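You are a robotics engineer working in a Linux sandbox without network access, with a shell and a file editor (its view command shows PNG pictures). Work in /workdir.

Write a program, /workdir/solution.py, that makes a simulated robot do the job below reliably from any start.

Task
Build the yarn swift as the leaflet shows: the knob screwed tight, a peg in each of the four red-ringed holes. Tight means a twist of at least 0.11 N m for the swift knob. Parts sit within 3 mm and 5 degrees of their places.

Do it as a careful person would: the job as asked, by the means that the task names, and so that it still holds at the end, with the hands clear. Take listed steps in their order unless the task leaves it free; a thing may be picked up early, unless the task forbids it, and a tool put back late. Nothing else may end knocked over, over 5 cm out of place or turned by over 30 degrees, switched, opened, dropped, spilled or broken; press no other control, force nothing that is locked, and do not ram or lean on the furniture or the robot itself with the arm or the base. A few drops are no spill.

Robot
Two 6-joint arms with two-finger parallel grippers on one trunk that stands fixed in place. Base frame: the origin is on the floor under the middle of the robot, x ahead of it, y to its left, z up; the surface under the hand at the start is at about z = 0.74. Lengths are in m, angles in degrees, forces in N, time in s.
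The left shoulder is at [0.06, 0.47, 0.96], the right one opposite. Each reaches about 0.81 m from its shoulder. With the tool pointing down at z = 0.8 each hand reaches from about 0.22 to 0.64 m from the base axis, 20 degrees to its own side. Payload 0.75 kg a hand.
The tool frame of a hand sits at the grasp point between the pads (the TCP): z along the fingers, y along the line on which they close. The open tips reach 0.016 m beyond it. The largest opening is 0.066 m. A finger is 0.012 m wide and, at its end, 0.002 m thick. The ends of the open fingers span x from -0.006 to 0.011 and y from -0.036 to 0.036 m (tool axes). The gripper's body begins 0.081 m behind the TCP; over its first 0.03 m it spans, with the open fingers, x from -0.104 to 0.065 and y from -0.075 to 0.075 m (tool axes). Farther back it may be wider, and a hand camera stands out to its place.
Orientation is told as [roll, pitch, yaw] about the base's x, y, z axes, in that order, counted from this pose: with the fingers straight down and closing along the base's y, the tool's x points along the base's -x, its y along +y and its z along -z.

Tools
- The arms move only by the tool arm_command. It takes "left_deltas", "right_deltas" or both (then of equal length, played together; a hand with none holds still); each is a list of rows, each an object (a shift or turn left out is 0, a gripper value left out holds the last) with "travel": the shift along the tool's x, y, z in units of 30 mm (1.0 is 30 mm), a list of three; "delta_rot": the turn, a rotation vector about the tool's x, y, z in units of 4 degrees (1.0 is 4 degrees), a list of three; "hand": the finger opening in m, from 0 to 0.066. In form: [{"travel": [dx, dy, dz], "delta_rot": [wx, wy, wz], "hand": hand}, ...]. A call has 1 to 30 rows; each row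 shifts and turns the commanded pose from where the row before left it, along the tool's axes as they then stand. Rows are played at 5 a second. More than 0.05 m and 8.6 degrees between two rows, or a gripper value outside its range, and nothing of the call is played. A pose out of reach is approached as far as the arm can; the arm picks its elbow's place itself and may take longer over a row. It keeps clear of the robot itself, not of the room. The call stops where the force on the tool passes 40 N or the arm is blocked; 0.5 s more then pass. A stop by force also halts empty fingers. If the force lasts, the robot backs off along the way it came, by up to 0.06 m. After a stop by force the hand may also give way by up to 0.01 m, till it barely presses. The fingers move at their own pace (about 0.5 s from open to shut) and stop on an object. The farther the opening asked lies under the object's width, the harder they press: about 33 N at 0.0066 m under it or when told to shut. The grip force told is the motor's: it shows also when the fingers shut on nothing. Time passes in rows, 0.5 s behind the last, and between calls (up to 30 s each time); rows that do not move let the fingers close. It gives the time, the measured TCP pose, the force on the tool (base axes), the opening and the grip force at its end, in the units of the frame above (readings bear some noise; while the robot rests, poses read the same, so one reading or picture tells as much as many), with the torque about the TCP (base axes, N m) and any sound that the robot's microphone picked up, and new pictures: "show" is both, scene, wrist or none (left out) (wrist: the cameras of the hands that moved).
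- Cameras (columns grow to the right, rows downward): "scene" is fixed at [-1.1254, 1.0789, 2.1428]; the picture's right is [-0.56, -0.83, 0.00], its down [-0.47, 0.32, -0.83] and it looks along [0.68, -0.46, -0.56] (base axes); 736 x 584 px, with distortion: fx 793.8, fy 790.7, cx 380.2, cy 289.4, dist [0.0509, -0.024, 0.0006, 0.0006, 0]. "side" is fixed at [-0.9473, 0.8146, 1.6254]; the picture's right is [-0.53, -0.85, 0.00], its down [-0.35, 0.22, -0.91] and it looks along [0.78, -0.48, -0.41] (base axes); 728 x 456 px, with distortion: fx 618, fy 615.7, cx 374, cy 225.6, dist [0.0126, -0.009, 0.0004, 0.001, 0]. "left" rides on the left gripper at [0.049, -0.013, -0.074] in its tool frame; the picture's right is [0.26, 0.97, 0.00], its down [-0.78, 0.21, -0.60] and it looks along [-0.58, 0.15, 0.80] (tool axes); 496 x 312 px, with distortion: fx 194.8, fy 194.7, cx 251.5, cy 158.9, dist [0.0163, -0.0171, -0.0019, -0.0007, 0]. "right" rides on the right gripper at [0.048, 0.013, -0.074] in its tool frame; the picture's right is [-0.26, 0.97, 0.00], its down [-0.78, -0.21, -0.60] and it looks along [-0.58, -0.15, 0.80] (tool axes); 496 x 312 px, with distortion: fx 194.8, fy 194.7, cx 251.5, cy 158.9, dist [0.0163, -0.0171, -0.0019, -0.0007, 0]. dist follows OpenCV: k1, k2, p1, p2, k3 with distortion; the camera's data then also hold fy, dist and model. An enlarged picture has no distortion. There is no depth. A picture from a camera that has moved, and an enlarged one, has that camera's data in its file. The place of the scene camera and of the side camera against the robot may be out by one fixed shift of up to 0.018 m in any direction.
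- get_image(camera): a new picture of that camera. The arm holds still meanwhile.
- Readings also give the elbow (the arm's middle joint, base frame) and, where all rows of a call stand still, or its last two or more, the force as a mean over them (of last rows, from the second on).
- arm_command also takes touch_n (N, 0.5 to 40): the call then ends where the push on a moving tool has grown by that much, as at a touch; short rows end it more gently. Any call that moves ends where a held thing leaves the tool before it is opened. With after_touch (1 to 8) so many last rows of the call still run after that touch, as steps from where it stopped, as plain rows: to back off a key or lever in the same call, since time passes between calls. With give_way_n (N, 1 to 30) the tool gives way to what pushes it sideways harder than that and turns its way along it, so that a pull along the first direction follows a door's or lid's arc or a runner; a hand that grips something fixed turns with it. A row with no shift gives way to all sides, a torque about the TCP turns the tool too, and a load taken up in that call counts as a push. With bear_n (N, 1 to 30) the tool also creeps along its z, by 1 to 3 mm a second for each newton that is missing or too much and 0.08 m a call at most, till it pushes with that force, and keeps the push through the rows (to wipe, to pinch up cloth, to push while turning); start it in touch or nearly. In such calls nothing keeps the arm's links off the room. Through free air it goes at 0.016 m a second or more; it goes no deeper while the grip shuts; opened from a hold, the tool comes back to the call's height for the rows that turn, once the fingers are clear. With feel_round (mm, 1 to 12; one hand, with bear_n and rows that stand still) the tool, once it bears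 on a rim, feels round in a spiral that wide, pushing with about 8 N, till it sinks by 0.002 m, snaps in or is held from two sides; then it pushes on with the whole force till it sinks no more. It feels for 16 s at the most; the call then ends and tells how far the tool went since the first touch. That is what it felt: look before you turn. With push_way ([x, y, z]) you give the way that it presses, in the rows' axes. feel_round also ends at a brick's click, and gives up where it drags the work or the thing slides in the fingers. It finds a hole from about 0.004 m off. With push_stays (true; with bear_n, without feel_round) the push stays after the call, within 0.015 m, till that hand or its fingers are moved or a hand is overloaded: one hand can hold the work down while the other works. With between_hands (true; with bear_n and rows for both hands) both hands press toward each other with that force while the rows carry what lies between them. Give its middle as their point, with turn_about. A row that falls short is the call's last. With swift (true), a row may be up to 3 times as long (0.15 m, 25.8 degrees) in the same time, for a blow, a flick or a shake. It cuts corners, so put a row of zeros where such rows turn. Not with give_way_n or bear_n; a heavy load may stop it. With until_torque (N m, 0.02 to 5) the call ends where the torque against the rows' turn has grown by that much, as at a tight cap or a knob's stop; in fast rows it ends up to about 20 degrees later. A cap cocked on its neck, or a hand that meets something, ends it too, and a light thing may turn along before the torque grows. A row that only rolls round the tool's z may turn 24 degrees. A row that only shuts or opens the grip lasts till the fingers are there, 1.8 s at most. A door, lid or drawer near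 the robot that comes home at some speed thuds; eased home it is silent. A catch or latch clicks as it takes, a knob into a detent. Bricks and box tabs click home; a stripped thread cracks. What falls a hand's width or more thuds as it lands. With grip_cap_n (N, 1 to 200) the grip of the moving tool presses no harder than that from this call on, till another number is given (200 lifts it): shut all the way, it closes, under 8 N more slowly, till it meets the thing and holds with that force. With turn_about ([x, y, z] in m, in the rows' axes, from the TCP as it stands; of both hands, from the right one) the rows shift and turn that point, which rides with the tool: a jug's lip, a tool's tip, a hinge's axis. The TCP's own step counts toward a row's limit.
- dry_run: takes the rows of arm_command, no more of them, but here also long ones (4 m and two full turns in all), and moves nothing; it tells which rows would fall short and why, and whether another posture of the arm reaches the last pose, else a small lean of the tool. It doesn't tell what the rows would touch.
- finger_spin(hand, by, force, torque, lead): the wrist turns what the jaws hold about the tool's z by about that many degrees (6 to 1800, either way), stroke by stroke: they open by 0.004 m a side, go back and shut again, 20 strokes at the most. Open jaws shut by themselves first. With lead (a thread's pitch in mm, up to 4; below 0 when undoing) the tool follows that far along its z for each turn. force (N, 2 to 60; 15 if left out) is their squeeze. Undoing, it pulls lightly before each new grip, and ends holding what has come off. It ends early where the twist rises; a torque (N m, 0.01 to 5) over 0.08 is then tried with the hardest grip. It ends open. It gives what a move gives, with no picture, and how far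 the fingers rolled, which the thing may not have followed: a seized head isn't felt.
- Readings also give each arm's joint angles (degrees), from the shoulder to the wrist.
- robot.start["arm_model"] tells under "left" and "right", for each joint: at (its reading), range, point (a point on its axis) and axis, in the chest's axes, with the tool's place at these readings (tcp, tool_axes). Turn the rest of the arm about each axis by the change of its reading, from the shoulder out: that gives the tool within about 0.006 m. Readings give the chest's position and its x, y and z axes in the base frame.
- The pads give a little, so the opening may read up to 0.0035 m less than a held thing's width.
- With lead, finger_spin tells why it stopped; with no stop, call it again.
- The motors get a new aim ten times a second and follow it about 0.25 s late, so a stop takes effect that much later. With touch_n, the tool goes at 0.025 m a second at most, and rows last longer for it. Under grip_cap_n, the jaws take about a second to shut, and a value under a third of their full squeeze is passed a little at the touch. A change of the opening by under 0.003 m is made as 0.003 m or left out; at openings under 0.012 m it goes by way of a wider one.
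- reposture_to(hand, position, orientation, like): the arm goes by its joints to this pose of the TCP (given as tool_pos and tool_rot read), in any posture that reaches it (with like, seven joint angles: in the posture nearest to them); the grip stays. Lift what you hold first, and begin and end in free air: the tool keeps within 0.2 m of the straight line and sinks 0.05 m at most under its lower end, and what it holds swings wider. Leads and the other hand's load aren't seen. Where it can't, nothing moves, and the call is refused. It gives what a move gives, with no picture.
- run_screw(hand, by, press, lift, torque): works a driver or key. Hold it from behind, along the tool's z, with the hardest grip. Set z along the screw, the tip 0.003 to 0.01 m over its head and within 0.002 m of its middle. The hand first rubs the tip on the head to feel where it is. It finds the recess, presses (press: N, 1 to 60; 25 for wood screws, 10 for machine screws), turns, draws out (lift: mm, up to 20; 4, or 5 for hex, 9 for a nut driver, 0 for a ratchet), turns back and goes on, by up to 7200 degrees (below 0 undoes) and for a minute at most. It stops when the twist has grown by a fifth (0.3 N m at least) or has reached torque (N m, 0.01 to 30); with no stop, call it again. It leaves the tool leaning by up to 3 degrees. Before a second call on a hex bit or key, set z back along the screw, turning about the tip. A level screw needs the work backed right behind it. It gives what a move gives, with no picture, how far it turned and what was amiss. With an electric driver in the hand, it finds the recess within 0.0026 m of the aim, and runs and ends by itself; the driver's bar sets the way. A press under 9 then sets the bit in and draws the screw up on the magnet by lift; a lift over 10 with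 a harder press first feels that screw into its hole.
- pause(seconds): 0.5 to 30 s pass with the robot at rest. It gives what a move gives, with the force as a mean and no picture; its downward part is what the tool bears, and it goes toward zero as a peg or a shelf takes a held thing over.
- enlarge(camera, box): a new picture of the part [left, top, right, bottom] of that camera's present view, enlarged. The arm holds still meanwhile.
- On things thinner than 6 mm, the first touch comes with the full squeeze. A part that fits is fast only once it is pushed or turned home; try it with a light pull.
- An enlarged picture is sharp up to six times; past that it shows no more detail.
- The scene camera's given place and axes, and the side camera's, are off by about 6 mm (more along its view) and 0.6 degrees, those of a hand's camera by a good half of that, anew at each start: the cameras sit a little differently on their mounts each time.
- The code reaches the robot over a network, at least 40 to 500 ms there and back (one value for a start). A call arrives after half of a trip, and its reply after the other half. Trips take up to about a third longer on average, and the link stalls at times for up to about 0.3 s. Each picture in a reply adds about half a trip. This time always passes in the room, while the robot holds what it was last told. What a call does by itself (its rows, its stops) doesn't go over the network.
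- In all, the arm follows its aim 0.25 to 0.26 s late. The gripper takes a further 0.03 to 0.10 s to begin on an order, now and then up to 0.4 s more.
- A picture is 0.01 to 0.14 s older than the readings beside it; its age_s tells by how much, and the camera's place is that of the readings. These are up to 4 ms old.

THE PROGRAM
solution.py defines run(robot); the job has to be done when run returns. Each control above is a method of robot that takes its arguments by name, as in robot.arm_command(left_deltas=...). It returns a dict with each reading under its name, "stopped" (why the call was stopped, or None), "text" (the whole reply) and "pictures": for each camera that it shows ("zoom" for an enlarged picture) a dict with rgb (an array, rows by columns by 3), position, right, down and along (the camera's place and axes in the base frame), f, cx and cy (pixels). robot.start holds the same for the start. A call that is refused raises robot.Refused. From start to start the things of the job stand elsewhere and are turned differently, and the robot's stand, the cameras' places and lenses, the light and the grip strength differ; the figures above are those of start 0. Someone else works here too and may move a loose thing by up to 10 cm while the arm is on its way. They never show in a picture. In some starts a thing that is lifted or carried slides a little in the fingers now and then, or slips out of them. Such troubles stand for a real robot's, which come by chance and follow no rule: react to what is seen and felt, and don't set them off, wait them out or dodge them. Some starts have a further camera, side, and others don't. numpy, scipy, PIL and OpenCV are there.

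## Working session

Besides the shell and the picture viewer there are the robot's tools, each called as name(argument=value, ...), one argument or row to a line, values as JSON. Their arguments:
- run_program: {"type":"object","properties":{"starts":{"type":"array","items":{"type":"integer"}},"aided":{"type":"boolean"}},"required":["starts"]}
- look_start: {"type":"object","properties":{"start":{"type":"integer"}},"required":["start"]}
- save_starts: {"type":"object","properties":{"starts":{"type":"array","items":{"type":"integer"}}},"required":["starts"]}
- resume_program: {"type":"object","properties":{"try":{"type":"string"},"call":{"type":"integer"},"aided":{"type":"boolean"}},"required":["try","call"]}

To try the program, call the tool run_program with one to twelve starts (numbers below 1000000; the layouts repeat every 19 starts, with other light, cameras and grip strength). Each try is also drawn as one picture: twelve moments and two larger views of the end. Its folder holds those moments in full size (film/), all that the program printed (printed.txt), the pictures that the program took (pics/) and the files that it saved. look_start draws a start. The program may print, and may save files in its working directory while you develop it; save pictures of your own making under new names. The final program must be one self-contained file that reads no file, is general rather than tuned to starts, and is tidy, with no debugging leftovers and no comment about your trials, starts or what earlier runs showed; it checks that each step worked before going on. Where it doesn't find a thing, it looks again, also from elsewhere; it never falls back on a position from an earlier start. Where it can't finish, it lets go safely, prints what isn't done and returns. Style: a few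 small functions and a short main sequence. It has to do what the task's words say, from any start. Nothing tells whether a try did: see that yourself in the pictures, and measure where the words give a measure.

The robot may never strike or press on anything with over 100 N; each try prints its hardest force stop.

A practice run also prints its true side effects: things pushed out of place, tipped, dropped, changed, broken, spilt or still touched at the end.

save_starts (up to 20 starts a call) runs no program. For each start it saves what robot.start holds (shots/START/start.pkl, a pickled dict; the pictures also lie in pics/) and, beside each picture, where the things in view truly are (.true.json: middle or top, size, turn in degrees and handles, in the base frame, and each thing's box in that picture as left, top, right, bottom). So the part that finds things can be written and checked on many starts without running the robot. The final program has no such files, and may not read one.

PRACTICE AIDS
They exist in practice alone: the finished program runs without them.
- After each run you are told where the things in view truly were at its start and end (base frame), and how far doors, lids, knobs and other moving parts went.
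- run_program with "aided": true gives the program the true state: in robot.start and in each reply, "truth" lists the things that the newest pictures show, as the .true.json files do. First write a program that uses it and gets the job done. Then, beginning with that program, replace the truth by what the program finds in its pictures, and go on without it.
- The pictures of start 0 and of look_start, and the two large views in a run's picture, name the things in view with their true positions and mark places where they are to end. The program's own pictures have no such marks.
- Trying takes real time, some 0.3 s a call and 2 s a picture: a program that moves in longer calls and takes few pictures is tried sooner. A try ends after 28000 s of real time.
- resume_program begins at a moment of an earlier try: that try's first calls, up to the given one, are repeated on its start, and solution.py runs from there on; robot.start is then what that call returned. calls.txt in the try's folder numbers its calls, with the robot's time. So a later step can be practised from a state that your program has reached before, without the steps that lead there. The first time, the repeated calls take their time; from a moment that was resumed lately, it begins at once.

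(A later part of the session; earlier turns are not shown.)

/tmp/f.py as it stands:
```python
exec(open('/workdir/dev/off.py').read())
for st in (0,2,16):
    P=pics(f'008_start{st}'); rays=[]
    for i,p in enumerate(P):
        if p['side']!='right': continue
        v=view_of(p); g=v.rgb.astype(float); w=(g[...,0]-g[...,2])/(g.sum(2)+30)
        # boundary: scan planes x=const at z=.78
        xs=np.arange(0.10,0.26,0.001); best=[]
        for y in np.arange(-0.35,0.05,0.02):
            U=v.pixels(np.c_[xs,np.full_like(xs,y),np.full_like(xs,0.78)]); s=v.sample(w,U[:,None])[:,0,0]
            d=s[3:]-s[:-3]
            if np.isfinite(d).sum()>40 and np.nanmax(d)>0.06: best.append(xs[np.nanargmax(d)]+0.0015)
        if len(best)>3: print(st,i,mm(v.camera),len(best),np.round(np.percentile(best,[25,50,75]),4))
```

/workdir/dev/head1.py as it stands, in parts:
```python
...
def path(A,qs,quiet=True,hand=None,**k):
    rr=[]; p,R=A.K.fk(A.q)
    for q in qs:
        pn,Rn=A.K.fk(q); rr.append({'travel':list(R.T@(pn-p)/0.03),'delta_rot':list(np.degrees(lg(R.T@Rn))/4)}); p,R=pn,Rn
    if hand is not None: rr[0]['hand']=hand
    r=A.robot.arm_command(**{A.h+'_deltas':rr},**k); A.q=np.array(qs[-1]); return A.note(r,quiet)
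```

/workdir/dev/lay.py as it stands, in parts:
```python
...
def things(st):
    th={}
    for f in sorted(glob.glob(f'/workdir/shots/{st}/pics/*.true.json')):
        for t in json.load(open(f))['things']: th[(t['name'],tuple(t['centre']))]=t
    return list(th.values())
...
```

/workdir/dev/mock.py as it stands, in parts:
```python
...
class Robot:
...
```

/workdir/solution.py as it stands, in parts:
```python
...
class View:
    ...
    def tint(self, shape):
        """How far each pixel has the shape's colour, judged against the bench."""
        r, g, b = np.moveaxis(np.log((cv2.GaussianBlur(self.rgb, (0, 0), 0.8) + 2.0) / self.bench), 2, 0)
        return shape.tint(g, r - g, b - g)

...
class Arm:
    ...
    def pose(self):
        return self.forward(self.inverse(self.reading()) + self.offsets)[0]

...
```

```bash
cd /workdir; cat dev/main.py
```

```text
# ----------------------------------------------------------------- finding

WORK = upright((0.418, -0.03, BENCH), 55 * DEG)     # where both hands reach and the swift turns clear of everything
LEGS, ARMS, TOP, TIP = 0.022, 0.042, 0.058, 0.07    # heights: top of the legs, bottom and top of the arms, spindle's tip
RACK = [upright((x, -0.035, 0.01)) for x in (-0.09, -0.03, 0.03, 0.09)]     # the pegs' places in their tray
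LOOKOUTS = {'left': [(0.5, 0.33, -105), (0.5, 0.44, -105), (0.44, 0.2, -105), (0.44, 0.3, -20),
                     (0.42, 0.05, -105), (0.42, 0.05, -20)],
            'right': [(0.44, -0.29, 100), (0.44, -0.19, 100), (0.44, -0.39, 100), (0.44, -0.25, 15),
                      (0.44, -0.03, 100), (0.44, -0.03, 15)]}


def sight_foot(arm, view, poses, shifts, step):
    score, T = view.search(FOOT, poses, shifts, step)
    T, share = view.fit(FOOT, T, (0.02, 0.02, 0.02, 0.1, 0.1, 0.1), (12, 8, 6, 4, 3, 2, 2), by_colour=True)
    log('foot', round(score, 2), round(share, 2), desc(T))
    if score > 0.3 and share > 0.5:
        arm.sightings.append((view.joints, np.linalg.inv(view.camera) @ T))
        return True


def survey(arm):
    """Finds the foot and calibrates the arm on it, looking from many sides."""
    arm.sightings = []
    for point in WORK[:3, 3] + [(0, 0.04, 0), (0.1, 0.1, 0), (-0.07, 0.13, 0), (0.12, -0.05, 0)]:
        if sight_foot(arm, arm.look_at(point, 0.34), turns(upright(point), range(0, 90, 5)), grid(0.18, 0.012), 0.012):
            break
    else:
        raise Trouble('the foot is not in sight')
    misfit = arm.calibrate()
    for distance, swing, lean in ((0.26, 0, 0), (0.2, 60, 0), (0.28, 90, 15), (0.19, 0, 0),
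                                  (0.2, -60, 0), (0.28, -90, 15), (0.3, -30, 25), (0.19, 20, 28)):
        view = arm.look_at(arm.foot[:3, 3], distance, swing * DEG, lean * DEG)
        sight_foot(arm, view, turns(arm.foot, range(-9, 10, 3)), grid(0.04, 0.008), 0.008)
        misfit = arm.calibrate()
    log('CAL', arm.side, desc(arm.foot), np.degrees(arm.offsets), mm(np.linalg.inv(arm.told_mount) @ arm.mount), round(misfit, 1), len(arm.sightings))
    if misfit > 60 or len(arm.sightings) < 7:
        raise Trouble('the sightings of the foot do not agree')


def locate_foot(arm, view, span=0.012, turn=3):
    score, T = view.search(FOOT, turns(arm.foot, range(-turn, turn + 1, 3)), grid(span, 0.004), 0.005)
    T, share = view.fit(FOOT, T, (0.01, 0.01, 0.001, 0.004, 0.004, 0.05), by_colour=True)
    log('foot at', round(score, 2), round(share, 2), desc(T)); PICS[-1]['lying'] = (FOOT.name, T, arm.foot)
    if share < 0.25:
        raise Trouble('the foot is not where it was')
    arm.foot = upright((*T[:2, 3], BENCH), heading(T))
    return arm.foot


def locate(view, shape, near, span=0.012, turn=0, height=0.003):
    """Where a part stands that is known to within `span` metres, `turn` degrees and `height` metres."""
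    score, T = view.search(shape, turns(near, np.arange(-turn, turn + 0.1, 0.5)), grid(span, 0.002), 0.002, by_colour=False)
    T, share = view.fit(shape, T, (0.005, 0.005, height, height, height, 0.02))
    log('lying', shape.name, round(score, 2), round(share, 2), desc(T)); PICS[-1]['lying'] = (shape.name, T, near)
    if share < 0.45:
        raise Trouble(f'the {shape.name} is not where it was')
    return upright(T[:3, 3], heading(T))


def scan(arm):
    """Pictures of the arm's side of the bench, from one lookout after another."""
    for x, y, yaw in LOOKOUTS[arm.side]:
        point = np.array([x, y, BENCH])
        yield point, arm.look_at(point, 0.37, arm.bearing(point) - yaw * DEG)


def find(arm, shape):
    """Looks for a loose part and makes sure of it from close by."""
    for point, view in scan(arm):
        middle = upright(point + (0, 0, 0.004))
        if shape in (PALE, DARK):
            score, T = view.search(shape, turns(middle, range(-90, 90, 2)), grid(0.18, 0.008), 0.006)
            shifts = grid(0.012, 0.002, 0.08) @ T[:3, :3].T
            T = view.search(shape, turns(T, np.arange(-3, 3.1, 0.5)), shifts, 0.002, by_colour=False)[1]
        else:
            score, T = view.search(shape, [frame(shift) @ middle for shift in grid(0.16, 0.08)], grid(0.04, 0.003), 0.0035)
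        log('find', shape.name, round(score, 2), desc(T)); PICS[-1]['lying'] = (shape.name, T, T)
        if score > (0.78 if shape is KNOB else 0.5):
            with suppress(Trouble):
                close = 0.2 if shape in (PALE, DARK) else 0.28
                return locate(arm.look_at(T[:3, 3], close), shape, T, 0.016, 2 * (shape in (PALE, DARK)))
    raise Trouble(f'the {shape.name} is not in sight')


def find_tray(arm):
    """The peg tray, with its rack on the side of negative y."""
    for point, view in scan(arm):
        score, T = view.search(TRAY, turns(upright(point), range(-90, 90, 4)), grid(0.2, 0.008), 0.008)
        T, share = view.fit(TRAY, T, (0.01, 0.01, 0.0002, 0.001, 0.001, 0.1), (8, 6, 4, 3), by_colour=True)
        log('tray', round(score, 2), round(share, 2), desc(T)); PICS[-1]['lying'] = (TRAY.name, T, T)
        if score > 0.55:
            T = upright(T[:3, 3], heading(T))
            return min(turns(T, (0, 180)), key=lambda T: view.colour(grey, place(T, grid(0, 0.005, 0.1) + RACK[0][:3, 3] * (0, 1, 2))))
    raise Trouble('the peg tray is not in sight')


def locate_swift(arm, near):
    """The crossed arms, heading along the end of the pale one that is nearest to the heading of `near`."""
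    view = arm.look_at(near[:3, 3], 0.33)
    T = view.search(SWIFT, turns(near, range(0, 90, 2)), grid(0.02, 0.004), 0.004, by_colour=False)[1]
    T = locate(view, SWIFT, T, 0.006, 2, 0.0002)
    T = max(turns(T, (0, 90)), key=lambda T: view.colour(blond, place(T, grid(0, 0.005, 0.1) + (0, 0, 0.016))))
    return facing(T, heading(near), np.pi)


def locate_ring(view, near, span):
    score, T = view.search(RING, [near], grid(span, 0.001), 0.0012)
    log('ring', round(score, 2), desc(T)); PICS[-1]['lying'] = (RING.name, T, near)
    if score < 0.1:
        raise Trouble('the red ring is not in sight')
    return T


def in_hand(arm):
    """Takes a picture and finds in it how the part lies in the hand; the part is then left out of the view."""
    view, shape = arm.look(), arm.load
    pads, before = view.tool @ frame((0.004, 0, 0.01)), view.tool @ arm.held
    poses = [pads @ frame(turn=(0, angle * DEG, 0)) @ np.linalg.inv(pads) @ before
             for angle in np.arange(-shape.sway, shape.sway + 1, 1.5)]
    score, T = view.search(shape, poses, grid(0.005, 0.00125)[:, [0, 2, 1]] @ view.tool[:3, :3].T, 0.001, by_colour=False)
    T, share = view.fit(shape, T, (0.004, 0.002, 0.003, 0.005, 0.0005 + 0.002 * shape.sway, 0.005), (5, 3, 2, 2))
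    d = between(before, T); log('held', shape.name, round(score, 2), round(share, 2), d[:3] * 1000, np.degrees(d[3:]), mm(np.linalg.inv(view.tool) @ T)); PICS[-1]['held'] = (shape.name, T, before)
    if share < 0.3:
        raise Trouble(f'the {shape.name} does not sit right in the hand')
    for solid in shape.solids:
        view.hide(place(T, solid + 0.001 * unit(solid - solid.mean(axis=0))))
    slide, sight = between(T, before)[0], view.eye(T) - (0, 0, 0.012)
    if shape in (PALE, DARK) and abs(slide) < 0.003:    # an arm's distance from the camera is seen poorly
        T = T @ frame(sight * slide / sight[0])
    arm.held = np.linalg.inv(view.tool) @ T
    return view


# ---------------------------------------------------------------- handling

HAND_BOXES = np.array([(-0.008, 0.012, 0.006, 0.0, 0.018), (-0.02, 0.02, 0.02, -0.035, 0.0),
                       (-0.03, 0.03, 0.03, -0.081, -0.035), (0.03, 0.067, 0.01, -0.1, -0.063),
                       (-0.04, 0.04, 0.05, -0.2, -0.081), (-0.104, 0.067, 0.05, -0.2, -0.105)])


def rim(length, width, height):
    """Points along the upper edges of a box."""
    points = grid(width, 0.004, length - width)
    return points[(np.abs(points) > (length - 0.003, width - 0.003, 1)).any(axis=1)] + (0, 0, height)


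def obstacles(foot, tray, pegs, swift=None):
    """Points on the things that the hand has to keep clear of."""
    peg = np.vstack([ring(0.009, z, count=12) for z in np.arange(0.106, 0, -0.01)])
    parts = [place(foot, leg) for leg in crossed([rim(0.14, 0.02, LEGS)])]
    parts += [place(tray, rim(0.128, 0.08, 0.024)), place(tray, rim(0.128, 0.084, 0.024))] + [place(tray @ T, peg) for T in pegs]
    return np.vstack(parts + [place(swift, bar) for bar in crossed([rim(0.22, 0.016, 0.016)]) if swift is not None])


def choose_grip(arm, point, yaw, leans, opening, obstacles):
    """The tool pose at `point` that keeps clear of the obstacles and heads nearest to `yaw`."""
    back, front, side, top, bottom = HAND_BOXES.T

    def merit(T):
        x, y, z = place(np.linalg.inv(T), obstacles).T[:, :, None]
        gaps = x - np.clip(x, back, front), np.maximum(np.abs(y) - side - opening / 2, 0), z - np.clip(z, top, bottom)
        return (min(np.linalg.norm(gaps, axis=0).min(), 0.007) - 0.001 * abs(heading(T) - yaw) - 0.003 * (1 + T[2, 2])
                - (not arm.reaches(raised(T, 0.04))))

    best = max((pointing(point, arm.bearing(point) + swing * DEG, lean * DEG)
                for swing in range(-130, 131, 10) for lean in leans), key=merit)
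    log('grip', desc(best), round(merit(best) * 1000, 1))
    return best


def close_on(arm, part, grip, width, care=0.001):
    """Sinks the open hand to `grip`, a pose in the part's frame, and shuts it."""
    if arm.lower(part, np.linalg.inv(grip), mouth=0.012, care=care) > 0.008:
        raise Trouble('something is in the way of the fingers')
    arm.play([], hand=0.0)
    if abs(arm.opening() + 0.0013 - width) > 0.003:
        raise Trouble('the fingers have missed')


def take(arm, shape, part, tool, height=0.94):
    """Grips the part with the tool pose `tool`, and lifts it."""
    if shape not in (PALE, DARK):
        part = upright(part[:3, 3], heading(tool))
    grip = np.linalg.inv(part) @ tool
    arm.travel(raised(tool, 0.085 if shape is PEG else 0.06), height=height, hand=shape.width + 0.016)
    seen = locate(arm.look(), SEATED_PEG if shape is PEG else shape, part, height=0.001 if shape is PEG else 0.003)
    if shape not in (PALE, DARK):
        part = seen
    close_on(arm, part, grip, shape.width)
    arm.load, arm.held, arm.origin = shape, np.linalg.inv(arm.pose()) @ part, part
    arm.rise(0.035)
    in_hand(arm)


def carry(arm, goal):
    """Brings the part in the hand to `goal`; the long arms keep to the middle of the bench, away from the leaflet."""
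    via = [pointing((0.39, max(T[1, 3], 0.12), 0.88), 0, 15 * DEG) for T in (arm.pose(), goal) if arm.load in (PALE, DARK)]
    arm.travel(*via, goal @ np.linalg.inv(arm.held), height=0.89 if via else 0.94)


def release(arm):
    arm.load = None
    arm.play([], hand=min(arm.opening() + 0.015, OPEN))
    arm.rise(0.05)


def put_on_spindle(arm, goal, aim_at, mouth, home=0.003):
    """Lines the part in the hand up over `goal`, as `aim_at` finds it in a picture, and lowers it to within `home`."""
    hover = BENCH + TIP + 0.022 - goal[2, 3]
    carry(arm, raised(goal, hover + 0.008))
    for nudge in (0, -0.0015, 0.0015):
        arm.go(raised(goal, hover) @ np.linalg.inv(arm.held), step=0.012)
        goal = upright((*aim_at(in_hand(arm))[:2, 3], goal[2, 3]), heading(goal)); PICS[-1]['goal'] = goal
        first = arm.lower(goal @ frame((nudge, 0, 0)), arm.held, mouth, wiggles=6, home=home)
        in_hand(arm)
        left = between(goal, arm.pose() @ arm.held)[2]
        log('SEAT', arm.load.name, 'nudge', nudge, 'left', round(first * 1000, 1), round(left * 1000, 1), 'off', between(goal, arm.pose() @ arm.held)[:2] * 1000, 'F', arm.push())
        if left < home + 0.0015:
            return goal
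        arm.rise(hover - left - 0.01)
    raise Trouble(f'the {arm.load.name} does not go onto the spindle')


def press_home(arm, top):
    """Presses on the crossing with the fingertips astride the spindle, which also tells its height."""
    grip = pointing((0.004, 0, 0.018), 0, 17 * DEG)
    arm.travel(raised(top @ grip, 0.04), height=0.86, hand=0.016)
    left = arm.lower(raised(top, -0.003), np.linalg.inv(grip), mouth=0.02, care=0.001, wiggles=6, home=0.007)
    log('PRESS', round(left * 1000, 1), arm.push())
    arm.rise(0.05)
    if left > 0.007:
        raise Trouble('the arms do not sit in each other')


def screw_tight(arm, height):
    """Turns the gripped knob clockwise, stroke by stroke, until it holds a twist well above the one asked for."""
    for _ in range(16):
        stop = arm.roll(135 * DEG, until_torque=0.15); log('stroke', desc(arm.pose()), arm.twist(), arm.opening(), round(arm.aim[5] / DEG), stop)
        if stop:
            for _ in range(12):
                arm.roll(arm.aim[5] + 3 * DEG); log('creep', arm.twist())
                if arm.twist() > 0.2:
                    return
        arm.play([], hand=KNOB.width + 0.01)
        arm.roll(-135 * DEG)
        arm.go(raised(arm.commanded(), (height - arm.pose()[2, 3]) / 2), hand=0.0)
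        if abs(arm.opening() + 0.002 - KNOB.width) > 0.003:
            raise Trouble('the knob is not on the spindle')
    raise Trouble('the knob does not get tight')


def turn_swift(arm, swift, by):
    """Turns the swift with the open fingers astride one of its arms."""
    def fork(angle):
        point = place(upright(swift[:3, 3], angle), (0.11, 0, 0.021))[0]
        return pointing(point, arm.bearing(point), 7 * DEG) @ upright(yaw=wrap(arm.bearing(point) - angle - np.pi))

    start = heading(facing(swift, -95 * DEG - by / 2, 90 * DEG))
    arm.travel(raised(fork(start), 0.04), hand=0.05)
    if arm.lower(fork(start) @ pointing((0, 0, 0), 0), pointing((0, 0, 0), 0), mouth=0.012, care=0.002) > 0.006:
        raise Trouble('the fingers do not get astride the arm')
    arm.play([], hand=0.034)
    arm.go(*map(fork, np.linspace(start, start + by + 0.04 * np.sign(by), 10)), step=0.008)
    release(arm)


def put_in_ring(arm, near):
    """Puts the peg in the hand into the ringed hole near `near`. The arm of the swift gives a little under it."""
    carry(arm, raised(near, 0.045))
    for nudge in (0, -0.0015, 0.0015, 0):
        arm.go(raised(near, 0.03) @ np.linalg.inv(arm.held), step=0.012)
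        view = in_hand(arm)
        T = view.fit(RING, locate_ring(view, near, 0.03), (0.005, 0.005, 0.0002, 0.002, 0.002, 0.002), (4, 3, 2, 2))[0]
        near = upright(T[:3, 3], heading(near)); PICS[-1]['goal'] = near
        left = arm.lower(near @ frame((nudge, 0, -0.018)), arm.held, 0.018, wiggles=4, home=0.006)
        view = in_hand(arm)
        shoulder = view.tool @ arm.held @ frame((0, 0, 0.014))
        off = between(shoulder, locate_ring(view, shoulder, 0.014))[:2]
        log('SEAT peg', nudge, 'left', round(left * 1000, 1), 'off', off * 1000, 'F', arm.push(), desc(near))
        if np.linalg.norm(off) < 0.0025:
            return near
        arm.rise(0.025)
    raise Trouble('the peg does not go into its hole')


def let_go(arm):
    """Empties the hand after a trouble: what it still holds goes back to where it came from."""
    arm.aim = arm.inverse(arm.reading())
    if arm.load and arm.opening() > arm.load.width - 0.005:
        with suppress(Trouble):
            arm.rise(0.06)
            carry(arm, raised(arm.origin, 0.04))
            arm.lower(arm.origin, arm.held, mouth=0.016, wiggles=3 * (arm.load is PEG))
    release(arm)
    arm.park()


# ------------------------------------------------------------------- steps

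class Job:
    """The steps of the leaflet. Each can be begun anew after a trouble."""

    def __init__(self, robot):
        self.left, self.right = Arm(robot, 'left'), Arm(robot, 'right')
        self.crossing = self.swift = self.spot = self.first = None
        self.knob_on = False

    def set_foot(self, arm):
        """Slides the foot by one of its legs to the work spot."""
        survey(arm)
        for _ in range(4):
            foot = facing(arm.foot, arm.bearing(arm.foot[:3, 3]), 90 * DEG)
            goal = facing(WORK, heading(foot), 90 * DEG)
            if (np.abs(foot - goal)[:2, 3] < (0.005, 0.008)).all() and abs(heading(foot) - heading(goal)) < 6 * DEG:
                return
            grips = [pointing((-0.045 - lean / 1000, 0, 0.026), 0, lean * DEG) for lean in range(0, 45, 3)]
            grip = next((g for g in grips if all(arm.reaches(raised(T @ g, 0.03)) for T in (foot, goal))), grips[-1])
            arm.travel(raised(foot @ grip, 0.04), height=0.87, hand=OPEN)
            close_on(arm, foot, grip, 0.041, care=0.003)
            held = np.linalg.inv(arm.pose()) @ foot
            arm.go(raised(goal, 0.005) @ np.linalg.inv(held), step=0.008)
            for _ in range(2):
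                off = between(goal, arm.pose() @ held) * (1, 1, 0, 0, 0, 1)
                arm.go(arm.commanded() @ held @ frame(-off[:3], -off[3:]) @ np.linalg.inv(held), step=0.004)
            release(arm)
            arm.foot = goal
            locate_foot(arm, arm.look_at(WORK[:3, 3], 0.24), 0.04, 12)
        raise Trouble('the foot does not stay at the work spot')

    def fit_collar(self, arm):
        survey(arm)
        tray = find_tray(arm)
        collar = find(arm, COLLAR)
        point = collar[:3, 3] + (0, 0, 0.0225)
        take(arm, COLLAR, collar, choose_grip(arm, point, arm.bearing(point), (0, 10, 20), 0.052, obstacles(arm.foot, tray, RACK)))
        goal = upright(arm.foot[:3, 3] + (0, 0, LEGS), arm.bearing(WORK[:3, 3]))
        put_on_spindle(arm, goal, lambda view: locate_foot(arm, view), mouth=0.038)
        release(arm)

    def take_arm(self, arm, shape):
        slat = find(arm, shape)
        slat = facing(slat, arm.bearing(slat[:3, 3]), np.pi)
        take(arm, shape, slat, slat @ pointing((-0.025, 0, 0.0215), 0, 17 * DEG), height=0.88)

    def fit_pale_arm(self, arm):
        locate_foot(arm, arm.look_at(WORK[:3, 3], 0.26), 0.06, 15)
        self.take_arm(arm, PALE)
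        put_on_spindle(arm, upright(arm.foot[:3, 3] + (0, 0, ARMS)), lambda view: locate_foot(arm, view), mouth=0.018)
        release(arm)

    def fit_dark_arm(self, arm):
        if self.crossing is None:
            pale = locate(arm.look_at(WORK[:3, 3] + (0, 0, ARMS), 0.25), PALE, upright(arm.foot[:3, 3] + (0, 0, ARMS)), 0.012, 10, 0.0002)
            self.take_arm(arm, DARK)
            self.crossing = put_on_spindle(arm, pale @ upright(yaw=-90 * DEG), lambda view: locate(view, PALE, pale, 0.01, 2, 0.0002),
                                           mouth=0.016, home=0.012)
            release(arm)
        swift = locate_swift(arm, self.crossing @ upright(yaw=90 * DEG))
        press_home(arm, raised(swift, 0.016) @ upright(yaw=-90 * DEG))
        self.swift = swift

    def take_knob(self, arm):
        """Turns the swift's arms out of the way if need be, and picks the knob up."""
        try:
            knob = find(arm, KNOB)
        except Trouble:
            turn_swift(arm, self.swift, -45 * DEG)
            self.swift = locate_swift(arm, self.swift)
            knob = find(arm, KNOB)
        x, y = between(self.swift, knob)[:2]
        if min(abs(x), abs(y)) < 0.06 and np.hypot(x, y) < 0.28:
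            turn_swift(arm, self.swift, wrap(np.arctan2(y, x) + 45 * DEG, 90 * DEG))
            self.swift = locate_swift(arm, self.swift)
        point, others = knob[:3, 3] + (0, 0, 0.0225), obstacles(arm.foot, find_tray(arm), RACK, self.swift)
        take(arm, KNOB, knob, choose_grip(arm, point, arm.bearing(point), (0,), 0.048, others))

    def fit_knob(self, arm):
        self.swift = locate_swift(arm, self.swift)
        seat = upright(self.swift[:3, 3] + (0, 0, 0.016), arm.bearing(WORK[:3, 3]))
        if self.knob_on:
            grip = pointing((0, 0, 0.0235), 0)
            arm.travel(raised(seat @ grip, 0.05), hand=0.048)
            close_on(arm, seat, grip, KNOB.width)
        else:
            self.take_knob(arm)
            put_on_spindle(arm, seat, lambda view: locate(view, SWIFT, self.swift, 0.01, 5, 0.0002), mouth=0.012, home=0.0105)
            self.knob_on, arm.load = True, None
        screw_tight(arm, seat[2, 3] + 0.0235)
        release(arm)

    def fit_peg(self, arm, number):
        """Turns the next empty ring to one spot, over a leg of the foot, and puts a peg into it there."""
        if self.first is None:
            arm.park()
            self.spot = heading(facing(locate_foot(arm, arm.look_at(WORK[:3, 3], 0.33), 0.03, 45), -135 * DEG, 90 * DEG))
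            self.swift = locate_swift(arm, self.swift)
            self.first = heading(facing(upright(yaw=self.spot), heading(self.swift), 90 * DEG))
        for _ in range(4):
            self.swift = locate_swift(arm, self.swift)
            by = wrap(self.first - number * 90 * DEG - heading(self.swift)); log('by', round(by / DEG, 1))
            if abs(by) < 3.5 * DEG:
                break
            turn_swift(arm, self.swift, by)
            self.swift = self.swift @ upright(yaw=by / 2)
        else:
            raise Trouble('the swift does not turn')
        tray = find_tray(arm)
        peg, others = tray @ RACK[number], obstacles(arm.foot, tray, RACK[number + 1:])
        take(arm, PEG, peg, choose_grip(arm, peg[:3, 3] + (0, 0, 0.06), heading(tray) + 90 * DEG, (15,), 0.032, others))
        hole = put_in_ring(arm, facing(self.swift, self.spot, 90 * DEG) @ upright((0.15, 0, 0.016), np.pi))
        release(arm)
        locate(arm.look(), SEATED_PEG, raised(hole, -0.014), 0.006, height=0.001)

    def attempt(self, arm, step, *arguments):
        """Does one step with one arm, the other parked; after a trouble it lets go and begins the step anew."""
        for _ in range(4):
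            try:
                (self.right if arm is self.left else self.left).park()
                if arm.aim is None:
                    arm.park()
                step(arm, *arguments)
                return True
            except Trouble as trouble:
                print(f'Trouble: {trouble}.'); log('TROUBLE', trouble, arm.reply['t'])
                with suppress(Trouble):
                    let_go(arm)
        return False


def run(robot):
    job = Job(robot)
    steps = [('foot', job.left, job.set_foot), ('collar', job.right, job.fit_collar),
             ('pale arm', job.left, job.fit_pale_arm), ('dark arm', job.left, job.fit_dark_arm),
             ('knob', job.right, job.fit_knob)] + [(f'peg {k + 1}', job.right, job.fit_peg, k) for k in range(4)]
    for k, (name, *step) in enumerate(steps):
        log('==', name, job.left.reply['t'], job.right.reply['t'], round(time.time() - T0)); TAG[0] = name
        if not job.attempt(*step):
            print('Not done:', ', '.join(name for name, *_ in steps[k:]))
            break
    for arm in (job.left, job.right):
        with suppress(Trouble):
            arm.park()
```

```bash
cd /workdir; cat dev/tools.py; echo ------; cat dev/tail.py; echo ------; cat dev/build.sh; echo ------; cat dev/watchdog.py; echo -----; cat dev/mock.py; echo -----; cat dev/mock2.py; echo ----; cat dev/off.py
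```

```text
# ---- dev only
import pickle, time
np.set_printoptions(precision=2, suppress=True, linewidth=220)
LOG = open('log.txt', 'w'); PICS = []; REC = []
def log(*a): print(*a, file=LOG, flush=True)
def dump(): pickle.dump(PICS, open('pics.pkl', 'wb')); pickle.dump(REC, open('rec.pkl', 'wb'))
def mm(T): return np.round(T[:3, 3] * 1000, 1)
def desc(T): return f'{mm(T)} yaw {heading(T) / DEG:.1f} tilt {np.degrees(T[:2, 2] * np.sign(T[2, 2])).round(1)}'
TAG = ['']
_look = Arm.look
def look(self):
    v = _look(self); PICS.append(dict(tag=TAG[0], side=self.side, rgb=v.rgb.astype(np.uint8), lens=v.lens, joints=v.joints, tool=v.tool, camera=v.camera, opening=self.opening(), mount=self.mount, bench=self.bench, offsets=self.offsets)); return v
Arm.look = look
_play = Arm.play
def play(self, path, *a, **k):
    _play(self, path, *a, **k); r = self.reply; s = self.side; cmd = self.forward(self.aim + self.offsets)[0]; T = self.pose(); dq = np.degrees(self.aim - self.inverse(self.reading()))
    REC.append(dict(side=s, aim=self.aim, q=self.inverse(self.reading()), t=r['t'], force=r[s + '_force'], tag=TAG[0], jr=np.array(r[s + '_joint angles'])[JOINTS], T=T, cmd=cmd))
    log('  ', s[0], len(path), r['t'], 'at', desc(T), 'lag', np.round((T - cmd)[:3, 3] * 1000, 1), dq.round(1), 'F', r[s + '_force'], 'open', r[s + '_opening'], r['stopped'] or '', 'SHORT' if 'out of reach' in r['text'] else '')
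Arm.play = play
def truth(robot, name): return [t for t in robot.start.get('truth', []) if t['name'] == name]
------
_run = run; T0 = time.time()
def run(robot):
    try: _run(robot); log('END', round(time.time() - T0))
    finally: dump()
------
#!/bin/bash
# build.sh secs file... -> solution.py
cd /workdir; W=$1; shift; (echo "WATCH=$W"; cat dev/watchdog.py; for f in "$@"; do cat dev/$f.py; done) > solution.py
------
import threading as _th, os as _os, signal as _sg
def _alarm(*a): raise SystemExit('watchdog')
try: _sg.signal(_sg.SIGALRM,_alarm); _sg.alarm(WATCH)
except Exception: pass
_t=_th.Timer(WATCH+20,lambda:_os._exit(3)); _t.daemon=True; _t.start()
-----
"""Kinematic stand-in: catches hangs and typos before a real try."""
import sys,os,pickle,json,glob,time; sys.path.insert(0,'/workdir/dev')
from kin import *
class Robot:
    class Refused(Exception): pass
    def __init__(s,st):
        s.start=pickle.load(open(f'/workdir/shots/{st}/start.pkl','rb')); th={}
        for f in glob.glob(f'/workdir/shots/{st}/pics/*.true.json'):
            for t in json.load(open(f))['things']: th[(t['name'],tuple(t['centre']))]=t
        s.start['truth']=list(th.values()); s.r=dict(s.start); s.K={h:Kin(s.start,h) for h in('left','right')}
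        s.q={h:qread(s.start,h) for h in s.K}; s.P={h:pose(s.start,h) for h in s.K}; s.n=0
    def put(s,h,p,R,q=None):
        s.P[h]=p,R; s.q[h]=s.K[h].ik(p,R,s.q[h] if q is None else q); a=np.zeros(7); a[J]=np.degrees(s.q[h])
        if np.linalg.norm(s.K[h].fk(s.q[h])[0]-p)>1e-4: print('UNREACHABLE',h,p)
        s.r.update({h+'_tool_pos':list(p),h+'_tool_rot':list(Rot.from_matrix(R@R0).as_euler('xyz',degrees=True)),h+'_joint angles':list(a)})
    def reply(s,**k): s.n+=1; return dict(s.r,**k)
    def arm_command(s,**k):
        for h in s.K:
            rows=k.get(h+'_deltas',[]); assert len(rows)<=30
            for row in rows:
                p,R=s.P[h]; t=np.array(row.get('travel',[0,0,0]))*0.03; w=np.array(row.get('delta_rot',[0,0,0]))*4
                assert np.linalg.norm(t)<=0.05 and (np.linalg.norm(w)<=8.6 or np.abs(w[:2]).max()<1e-9),row
                s.put(h,p+R@t,R@rv(np.radians(w)))
                if 'hand' in row: s.r[h+'_opening']=row['hand']
        return s.reply()
    def reposture_to(s,hand,position,orientation,like): s.put(hand,np.array(position),Rot.from_euler('xyz',orientation,degrees=True).as_matrix()@R0,np.radians(like)[J]); return s.reply()
    def get_image(s,camera): return s.reply(pictures={camera:s.start['pictures'][camera]})
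    def enlarge(s,camera,box): return s.reply(pictures={'zoom':s.start['pictures'][camera]})
    def __getattr__(s,n): return lambda **k:s.reply()
if __name__=='__main__':
    os.makedirs('/tmp/mock',exist_ok=True); os.chdir('/tmp/mock')
    for st in sys.argv[1:]:
        g={}; exec(compile(open('/workdir/solution.py').read(),'solution.py','exec'),g); rb=Robot(int(st)); t=time.time(); g['run'](rb); print(st,'ok',rb.n,'calls',round(time.time()-t,1),'s')
-----
"""Runs solution.py against the kinematic stand-in with vision stubbed by the guess."""
import sys; sys.path.insert(0,'/workdir/dev')
from mock import *
os.makedirs('/tmp/mock',exist_ok=True); os.chdir('/tmp/mock')
class Rb(Robot):
    def reply(s,**k): return dict(Robot.reply(s,**k),stopped=None,text='',left_force=[0,0,0],right_force=[0,0,0])
    def arm_command(s,**k):
        r=Robot.arm_command(s,**k)
        for h in s.K:
            if s.r[h+'_opening']==0:
                f=sys._getframe(1)
                while f and 'shape' not in f.f_locals: f=f.f_back
                r[h+'_opening']=s.r[h+'_opening']=f.f_locals['shape'].width-0.001 if f else 0.04
        return r
    def get_image(s,camera):
        p=dict(s.start['pictures'][camera]); P0,Ra=pose(s.start,camera); P1,Rb_=s.P[camera]; D=Rb_@Ra.T
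        p['position']=P1+D@(np.array(p['position'])-P0)
        for k in('right','down','along'): p[k]=D@np.array(p[k])
        return s.reply(pictures={camera:p})
for st in sys.argv[1:]:
    g={}; exec(compile(open('/workdir/solution.py').read(),'solution.py','exec'),g); rb=Rb(int(st)); t=time.time()
    g['View'].search=lambda s,shape,poses,*a,**k:(1.0,poses[len(poses)//2]); g['View'].fit=lambda s,shape,T,*a,**k:(T,1.0)
    g['run'](rb); print(st,'ok',rb.n,'calls',round(time.time()-t,1),'s')
----
"""offline helpers"""
import sys,pickle,json,glob,os; sys.path.insert(0,'/workdir/dev')
exec(open('/workdir/dev/core.py').read())
from sheet import sheet
from lay import things
np.set_printoptions(precision=2,suppress=True,linewidth=220)
def mm(T): return np.round(T[:3,3]*1000,1)
def desc(T): return f'{mm(T)} yaw {heading(T) / DEG:.1f} tilt {np.degrees(T[:2, 2] * np.sign(T[2, 2])).round(1)}'
def view_of(d):
    K=d['lens']; v=View(dict(rgb=d['rgb'],f=K[0,0],fy=K[1,1],cx=K[0,2],cy=K[1,2],dist=np.zeros(5)),d['joints'],d['tool'],d['camera'],d.get('bench')); v.d=d; [v.hide(place(v.tool,f)) for f in fingers(d['opening'])]; return v
def pics(run): return pickle.load(open(f'/workdir/runs/{run}/pics.pkl','rb'))
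def draw(v,shape,T,scale=2,col=(0,255,0),im=None,step=0.002,found=False):
    if im is None: im=cv2.resize(v.rgb.astype(np.uint8),None,fx=scale,fy=scale,interpolation=cv2.INTER_CUBIC)
    U=v.pixels(place(T,shape.outline((np.linalg.inv(T)@v.camera)[:3,3],step)[0]))
    for us,c in ((U,col),)+(((v.edges(shape,T,2)[1],(255,0,255)),) if found else ()):
        for u in us:
            if np.abs(u).max()<1500: cv2.circle(im,tuple(np.round(((u+0.5)*scale-0.5)*16).astype(int).tolist()),10,c,-1,cv2.LINE_AA,4)
    return im
def masked(v):
    im=v.rgb.copy(); cs,_=cv2.findContours(v.free,cv2.RETR_LIST,cv2.CHAIN_APPROX_NONE); cv2.drawContours(im,cs,-1,(255,0,0),1); return im
def tpose(t): return upright((*t['centre'][:2],t['foot_top_z'][0]),t.get('yaw',0)*DEG)
def crop(im,u,w,h,scale=2):
    x,y=((np.array(u)+0.5)*scale).astype(int); im=cv2.copyMakeBorder(im,h,h,w,w,0); return im[y+h//2:y+h//2+h,x+w//2:x+w//2+w].copy()
SH={s.name:s for s in (FOOT,COLLAR,PALE,DARK,KNOB,PEG,RING,SWIFT,TRAY)}
def overlay(d,scale=4,size=(480,400),at=None):
    v=view_of(d); im=cv2.resize((255*(v.rgb/255.)**0.75).astype(np.uint8),None,fx=scale,fy=scale,interpolation=cv2.INTER_CUBIC); c=at
    for k in ('held','lying'):
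        if k in d:
            n,T,_=d[k]; im=draw(v,SH[n],T,scale,im=im,step=0.003); c=v.pixels(place(T,[0,0,0.01]))[0] if c is None else c
    if 'goal' in d:
        for u in v.pixels(place(d['goal'],ring(0.0045,0,count=16))): cv2.circle(im,tuple(((u+.5)*scale-.5).round().astype(int).tolist()),1,(255,0,0),-1)
    return crop(im,(250,120) if c is None else c,*size,scale)
```

```bash
cd /workdir; cat dev/lay.py; cat dev/ov.py; cat dev/state.py; python3 -c "
import sys; sys.path.insert(0,'dev')
from lay import things
for t in things(0): print(t)
" 2>&1 | head -30; nproc
```

```text
import json,glob,pickle,numpy as np
def things(st):
    th={}
    for f in sorted(glob.glob(f'/workdir/shots/{st}/pics/*.true.json')):
        for t in json.load(open(f))['things']: th[(t['name'],tuple(t['centre']))]=t
    return list(th.values())
if __name__=='__main__':
  for st in range(19):
    T=things(st); g=lambda n:[t for t in T if t['name']==n]
    S=pickle.load(open(f'/workdir/shots/{st}/start.pkl','rb'))
    f=lambda t:'(%.2f %.2f %s)'%(t['centre'][0],t['centre'][1],round(t.get('yaw',0)))
    sl=np.array([.06,.47]); sr=np.array([.06,-.47]); ft=np.array(g('swift foot')[0]['centre'][:2])
    print(st,'foot',f(g('swift foot')[0]),'dL %.2f dR %.2f'%(np.linalg.norm(ft-sl),np.linalg.norm(ft-sr)),'col',*[f(t)+'%.3f'%t['centre'][2] for t in g('bearing collar')],'knob',*[f(t) for t in g('swift knob')],'pale',*[f(t) for t in g('pale swift arm')],'tray',*[f(t) for t in g('peg tray')],np.round(S['chest position'],3),'side' in S['pictures'])
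  print(T[0]); print(set(t['name'] for t in T))
  print(S['arm_model']['right'])
exec(open('/workdir/dev/off.py').read())
if len(sys.argv)<3:
    P=pics(sys.argv[1]); print(' '.join(f"{i}:{p['tag']}{'H' if 'held' in p else ''}{'L' if 'lying' in p else ''}{'G' if 'goal' in p else ''}" for i,p in enumerate(P) if p['tag']!='foot'))
else:
    ims=[];tags=[]; sc=float(os.environ.get('S',4))
    for run,idx in zip(sys.argv[1::2],sys.argv[2::2]):
        P=pics(run)
        for i in eval(idx): ims.append(overlay(P[i],sc,(440,360))); tags.append(f"{run[4:]} {i} {P[i]['tag']}")
    sheet(ims,'/workdir/pics/sheet.png',size=(440,360),tags=tags)
"""state.py run call_time -> dev/st.py : the arms' state for a resumed try"""
import sys,pickle,numpy as np
run,t=sys.argv[1],float(sys.argv[2]); n=int(run.split('start')[1])
P=pickle.load(open(f'/workdir/runs/{run}/pics.pkl','rb')); R=pickle.load(open(f'/workdir/runs/{run}/rec.pkl','rb'))
s=pickle.load(open(f'/workdir/shots/{n}/start.pkl','rb'))
keep={k:v for k,v in s.items() if k.startswith(('left_','right_','chest','arm_model'))}
keep['pictures']={k:{a:np.array(s['pictures'][k][a]).tolist() for a in ('position','right','down','along')} for k in ('left','right')}
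arms={}
for side in ('left','right'):
    p=[p for p in P if p['side']==side][-1]; r=[r for r in R if r['side']==side and r['t']<=t][-1]
    arms[side]=dict(offsets=p['offsets'].tolist(),mount=p['mount'].tolist(),bench=np.array(p['bench']).tolist(),aim=r['aim'].tolist())
open('/workdir/dev/st.py','w').write(f'''
FIRST={keep!r}
ARMS={arms!r}
def resumed(robot):
    class Fake: start=FIRST
    out=[]
    for side in ('left','right'):
        a=Arm(Fake,side); a.robot,a.reply=robot,robot.start
        for k,v in ARMS[side].items(): setattr(a,k,np.array(v))
        out.append(a)
    return out
''')
{'name': 'swift foot', 'centre': [0.417, 0.089, 0.775], 'size': [0.28, 0.28, 0.07], 'yaw': -92.0, 'tilt': 0, 'foot_top_z': [0.74, 0.81], 'box': [288, 255, 381, 300]}
{'name': 'bearing collar', 'centre': [0.508, -0.151, 0.75], 'size': [0.036, 0.034, 0.02], 'yaw': -64.0, 'tilt': 0, 'foot_top_z': [0.74, 0.76], 'box': [383, 242, 395, 253]}
{'name': 'pale swift arm', 'centre': [0.531, 0.39, 0.754], 'size': [0.44, 0.028, 0.016], 'yaw': 10.0, 'tilt': 0, 'foot_top_z': [0.746, 0.762], 'box': [180, 258, 242, 302]}
{'name': 'dark swift arm', 'centre': [0.52, 0.455, 0.754], 'size': [0.44, 0.028, 0.016], 'yaw': 10.0, 'tilt': 0, 'foot_top_z': [0.746, 0.762], 'box': [158, 265, 229, 328]}
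{'name': 'yarn peg', 'centre': [0.381, -0.359, 0.803], 'size': [0.016, 0.016, 0.106], 'yaw': -86.0, 'tilt': 0, 'foot_top_z': [0.75, 0.856], 'box': [464, 215, 470, 244]}
{'name': 'yarn peg', 'centre': [0.441, -0.355, 0.803], 'size': [0.016, 0.016, 0.106], 'yaw': -86.0, 'tilt': 0, 'foot_top_z': [0.75, 0.856], 'box': [451, 209, 457, 237]}
{'name': 'yarn peg', 'centre': [0.501, -0.351, 0.803], 'size': [0.016, 0.016, 0.106], 'yaw': -86.0, 'tilt': 0, 'foot_top_z': [0.75, 0.856], 'box': [438, 203, 445, 231]}
{'name': 'yarn peg', 'centre': [0.561, -0.347, 0.803], 'size': [0.016, 0.016, 0.106], 'yaw': -86.0, 'tilt': 0, 'foot_top_z': [0.75, 0.856], 'box': [427, 198, 433, 225]}
{'name': 'swift knob', 'centre': [0.408, -0.162, 0.751], 'size': [0.032, 0.032, 0.022], 'yaw': 153.0, 'tilt': 0, 'foot_top_z': [0.74, 0.762], 'box': [404, 254, 414, 264]}
{'name': 'peg tray', 'centre': [0.469, -0.318, 0.752], 'size': [0.17, 0.26, 0.024], 'yaw': -86.0, 'tilt': 0, 'foot_top_z': [0.74, 0.764], 'box': [393, 220, 486, 264]}
2
```

```bash
cd /workdir; cat > dev/mock3.py <<'EOF'
"""Runs solution.py against the kinematic stand-in; vision is stubbed by a tiny world model."""
import sys; sys.path.insert(0,'/workdir/dev')
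from mock import *
os.makedirs('/tmp/mock',exist_ok=True); os.chdir('/tmp/mock')
def up(*names):
    f=sys._getframe(1)
    while f:
        if f.f_code.co_name in names: return f
        f=f.f_back
class Rb(Robot):
    strokes=0
    def reply(s,**k): return dict(Robot.reply(s,**k),stopped=None,text='',left_force=[0,0,0],right_force=[0,0,0],t=s.n,right_wrist_torque=[0,0,0.3])
    def arm_command(s,**k):
        r=Robot.arm_command(s,**k)
        for h in s.K:
            if s.r[h+'_opening']==0:
                f=up('close_on'); r[h+'_opening']=s.r[h+'_opening']=(f.f_locals['width'] if f else 0.032)-0.0015
        if 'until_torque' in k:
            s.strokes+=1
            if s.strokes>2: r['stopped']='torque'
        return r
    def get_image(s,camera):
        p=dict(s.start['pictures'][camera]); P0,Ra=pose(s.start,camera); P1,Rb_=s.P[camera]; D=Rb_@Ra.T
        p['position']=P1+D@(np.array(p['position'])-P0)
        for k in('right','down','along'): p[k]=D@np.array(p[k])
        return s.reply(pictures={camera:p})
for st in sys.argv[1:]:
    g={}; exec(compile(open('/workdir/solution.py').read(),'solution.py','exec'),g); rb=Rb(int(st)); t=time.time()
    names={'foot':'swift foot','collar':'bearing collar','pale arm':'pale swift arm','dark arm':'dark swift arm','knob':'swift knob','peg tray':'peg tray'}
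    W={}
    for k,n in names.items():
        th=[x for x in rb.start['truth'] if x['name']==n]
        if th: th=th[0]; W[k]=g['upright']((*th['centre'][:2],th['foot_top_z'][0]),np.radians(th['yaw']+(90 if k=='peg tray' else 0)))
    W.setdefault('collar',g['upright']((0.5,-0.15,0.74))); W.setdefault('knob',g['upright']((0.4,-0.2,0.74)))
    real_search,real_fit,done=g['View'].search,g['View'].fit,set()
    def search(s,shape,poses,*a,**k):
        key=(shape.name,sys._getframe(1).f_code.co_name,sys._getframe(1).f_lineno)
        if key not in done:
            done.add(key); t0=time.time(); real_search(s,shape,poses,*a,**k)
            if time.time()-t0>1: print('slow',key,round(time.time()-t0,1))
        who=key[1]
        if who=='sight_foot': return 1.0,W['foot']
        if who=='locate_foot':
            W['foot']=g['facing'](g['WORK'],g['heading'](poses[len(poses)//2]),np.pi/2); return 1.0,W['foot']
        if who in('find','find_tray'): return 1.0,W[shape.name]
        if who=='locate_swift': return 1.0,W.setdefault('swift',poses[0])
        return 1.0,poses[len(poses)//2]
    def fit(s,shape,T,*a,**k):
        key=('fit',shape.name,sys._getframe(1).f_lineno)
        if key not in done: done.add(key); real_fit(s,shape,T,*a,**k)
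        return T,1.0
    real_colour=g['View'].colour
    def colour(s,tint,points):
        real_colour(s,tint,points)
        if tint.__name__=='grey': return points[:,1].mean()
        d=points[-1]-points[0]; return abs(d@W['swift'][:3,0])
    real_turn=g['turn_swift']
    def turn_swift(arm,swift,by,*a,**k):
        real_turn(arm,swift,by,*a,**k); W['swift']=W['swift']@g['upright'](yaw=by)
    g['View'].search,g['View'].fit,g['View'].colour,g['turn_swift']=search,fit,colour,turn_swift
    g['run'](rb); print(st,'ok',rb.n,'calls',round(time.time()-t,1),'s')
EOF
dev/build.sh 6000 core tools main tail; timeout 500 python3 dev/mock3.py 0 14 2>&1 | tail -40
```

```text
slow ('pale arm', 'find', 605) 2.0
slow ('dark arm', 'find', 605) 1.8
0 ok 681 calls 20.3 s
slow ('pale arm', 'find', 605) 1.7
slow ('dark arm', 'find', 605) 1.6
14 ok 658 calls 18.8 s
```

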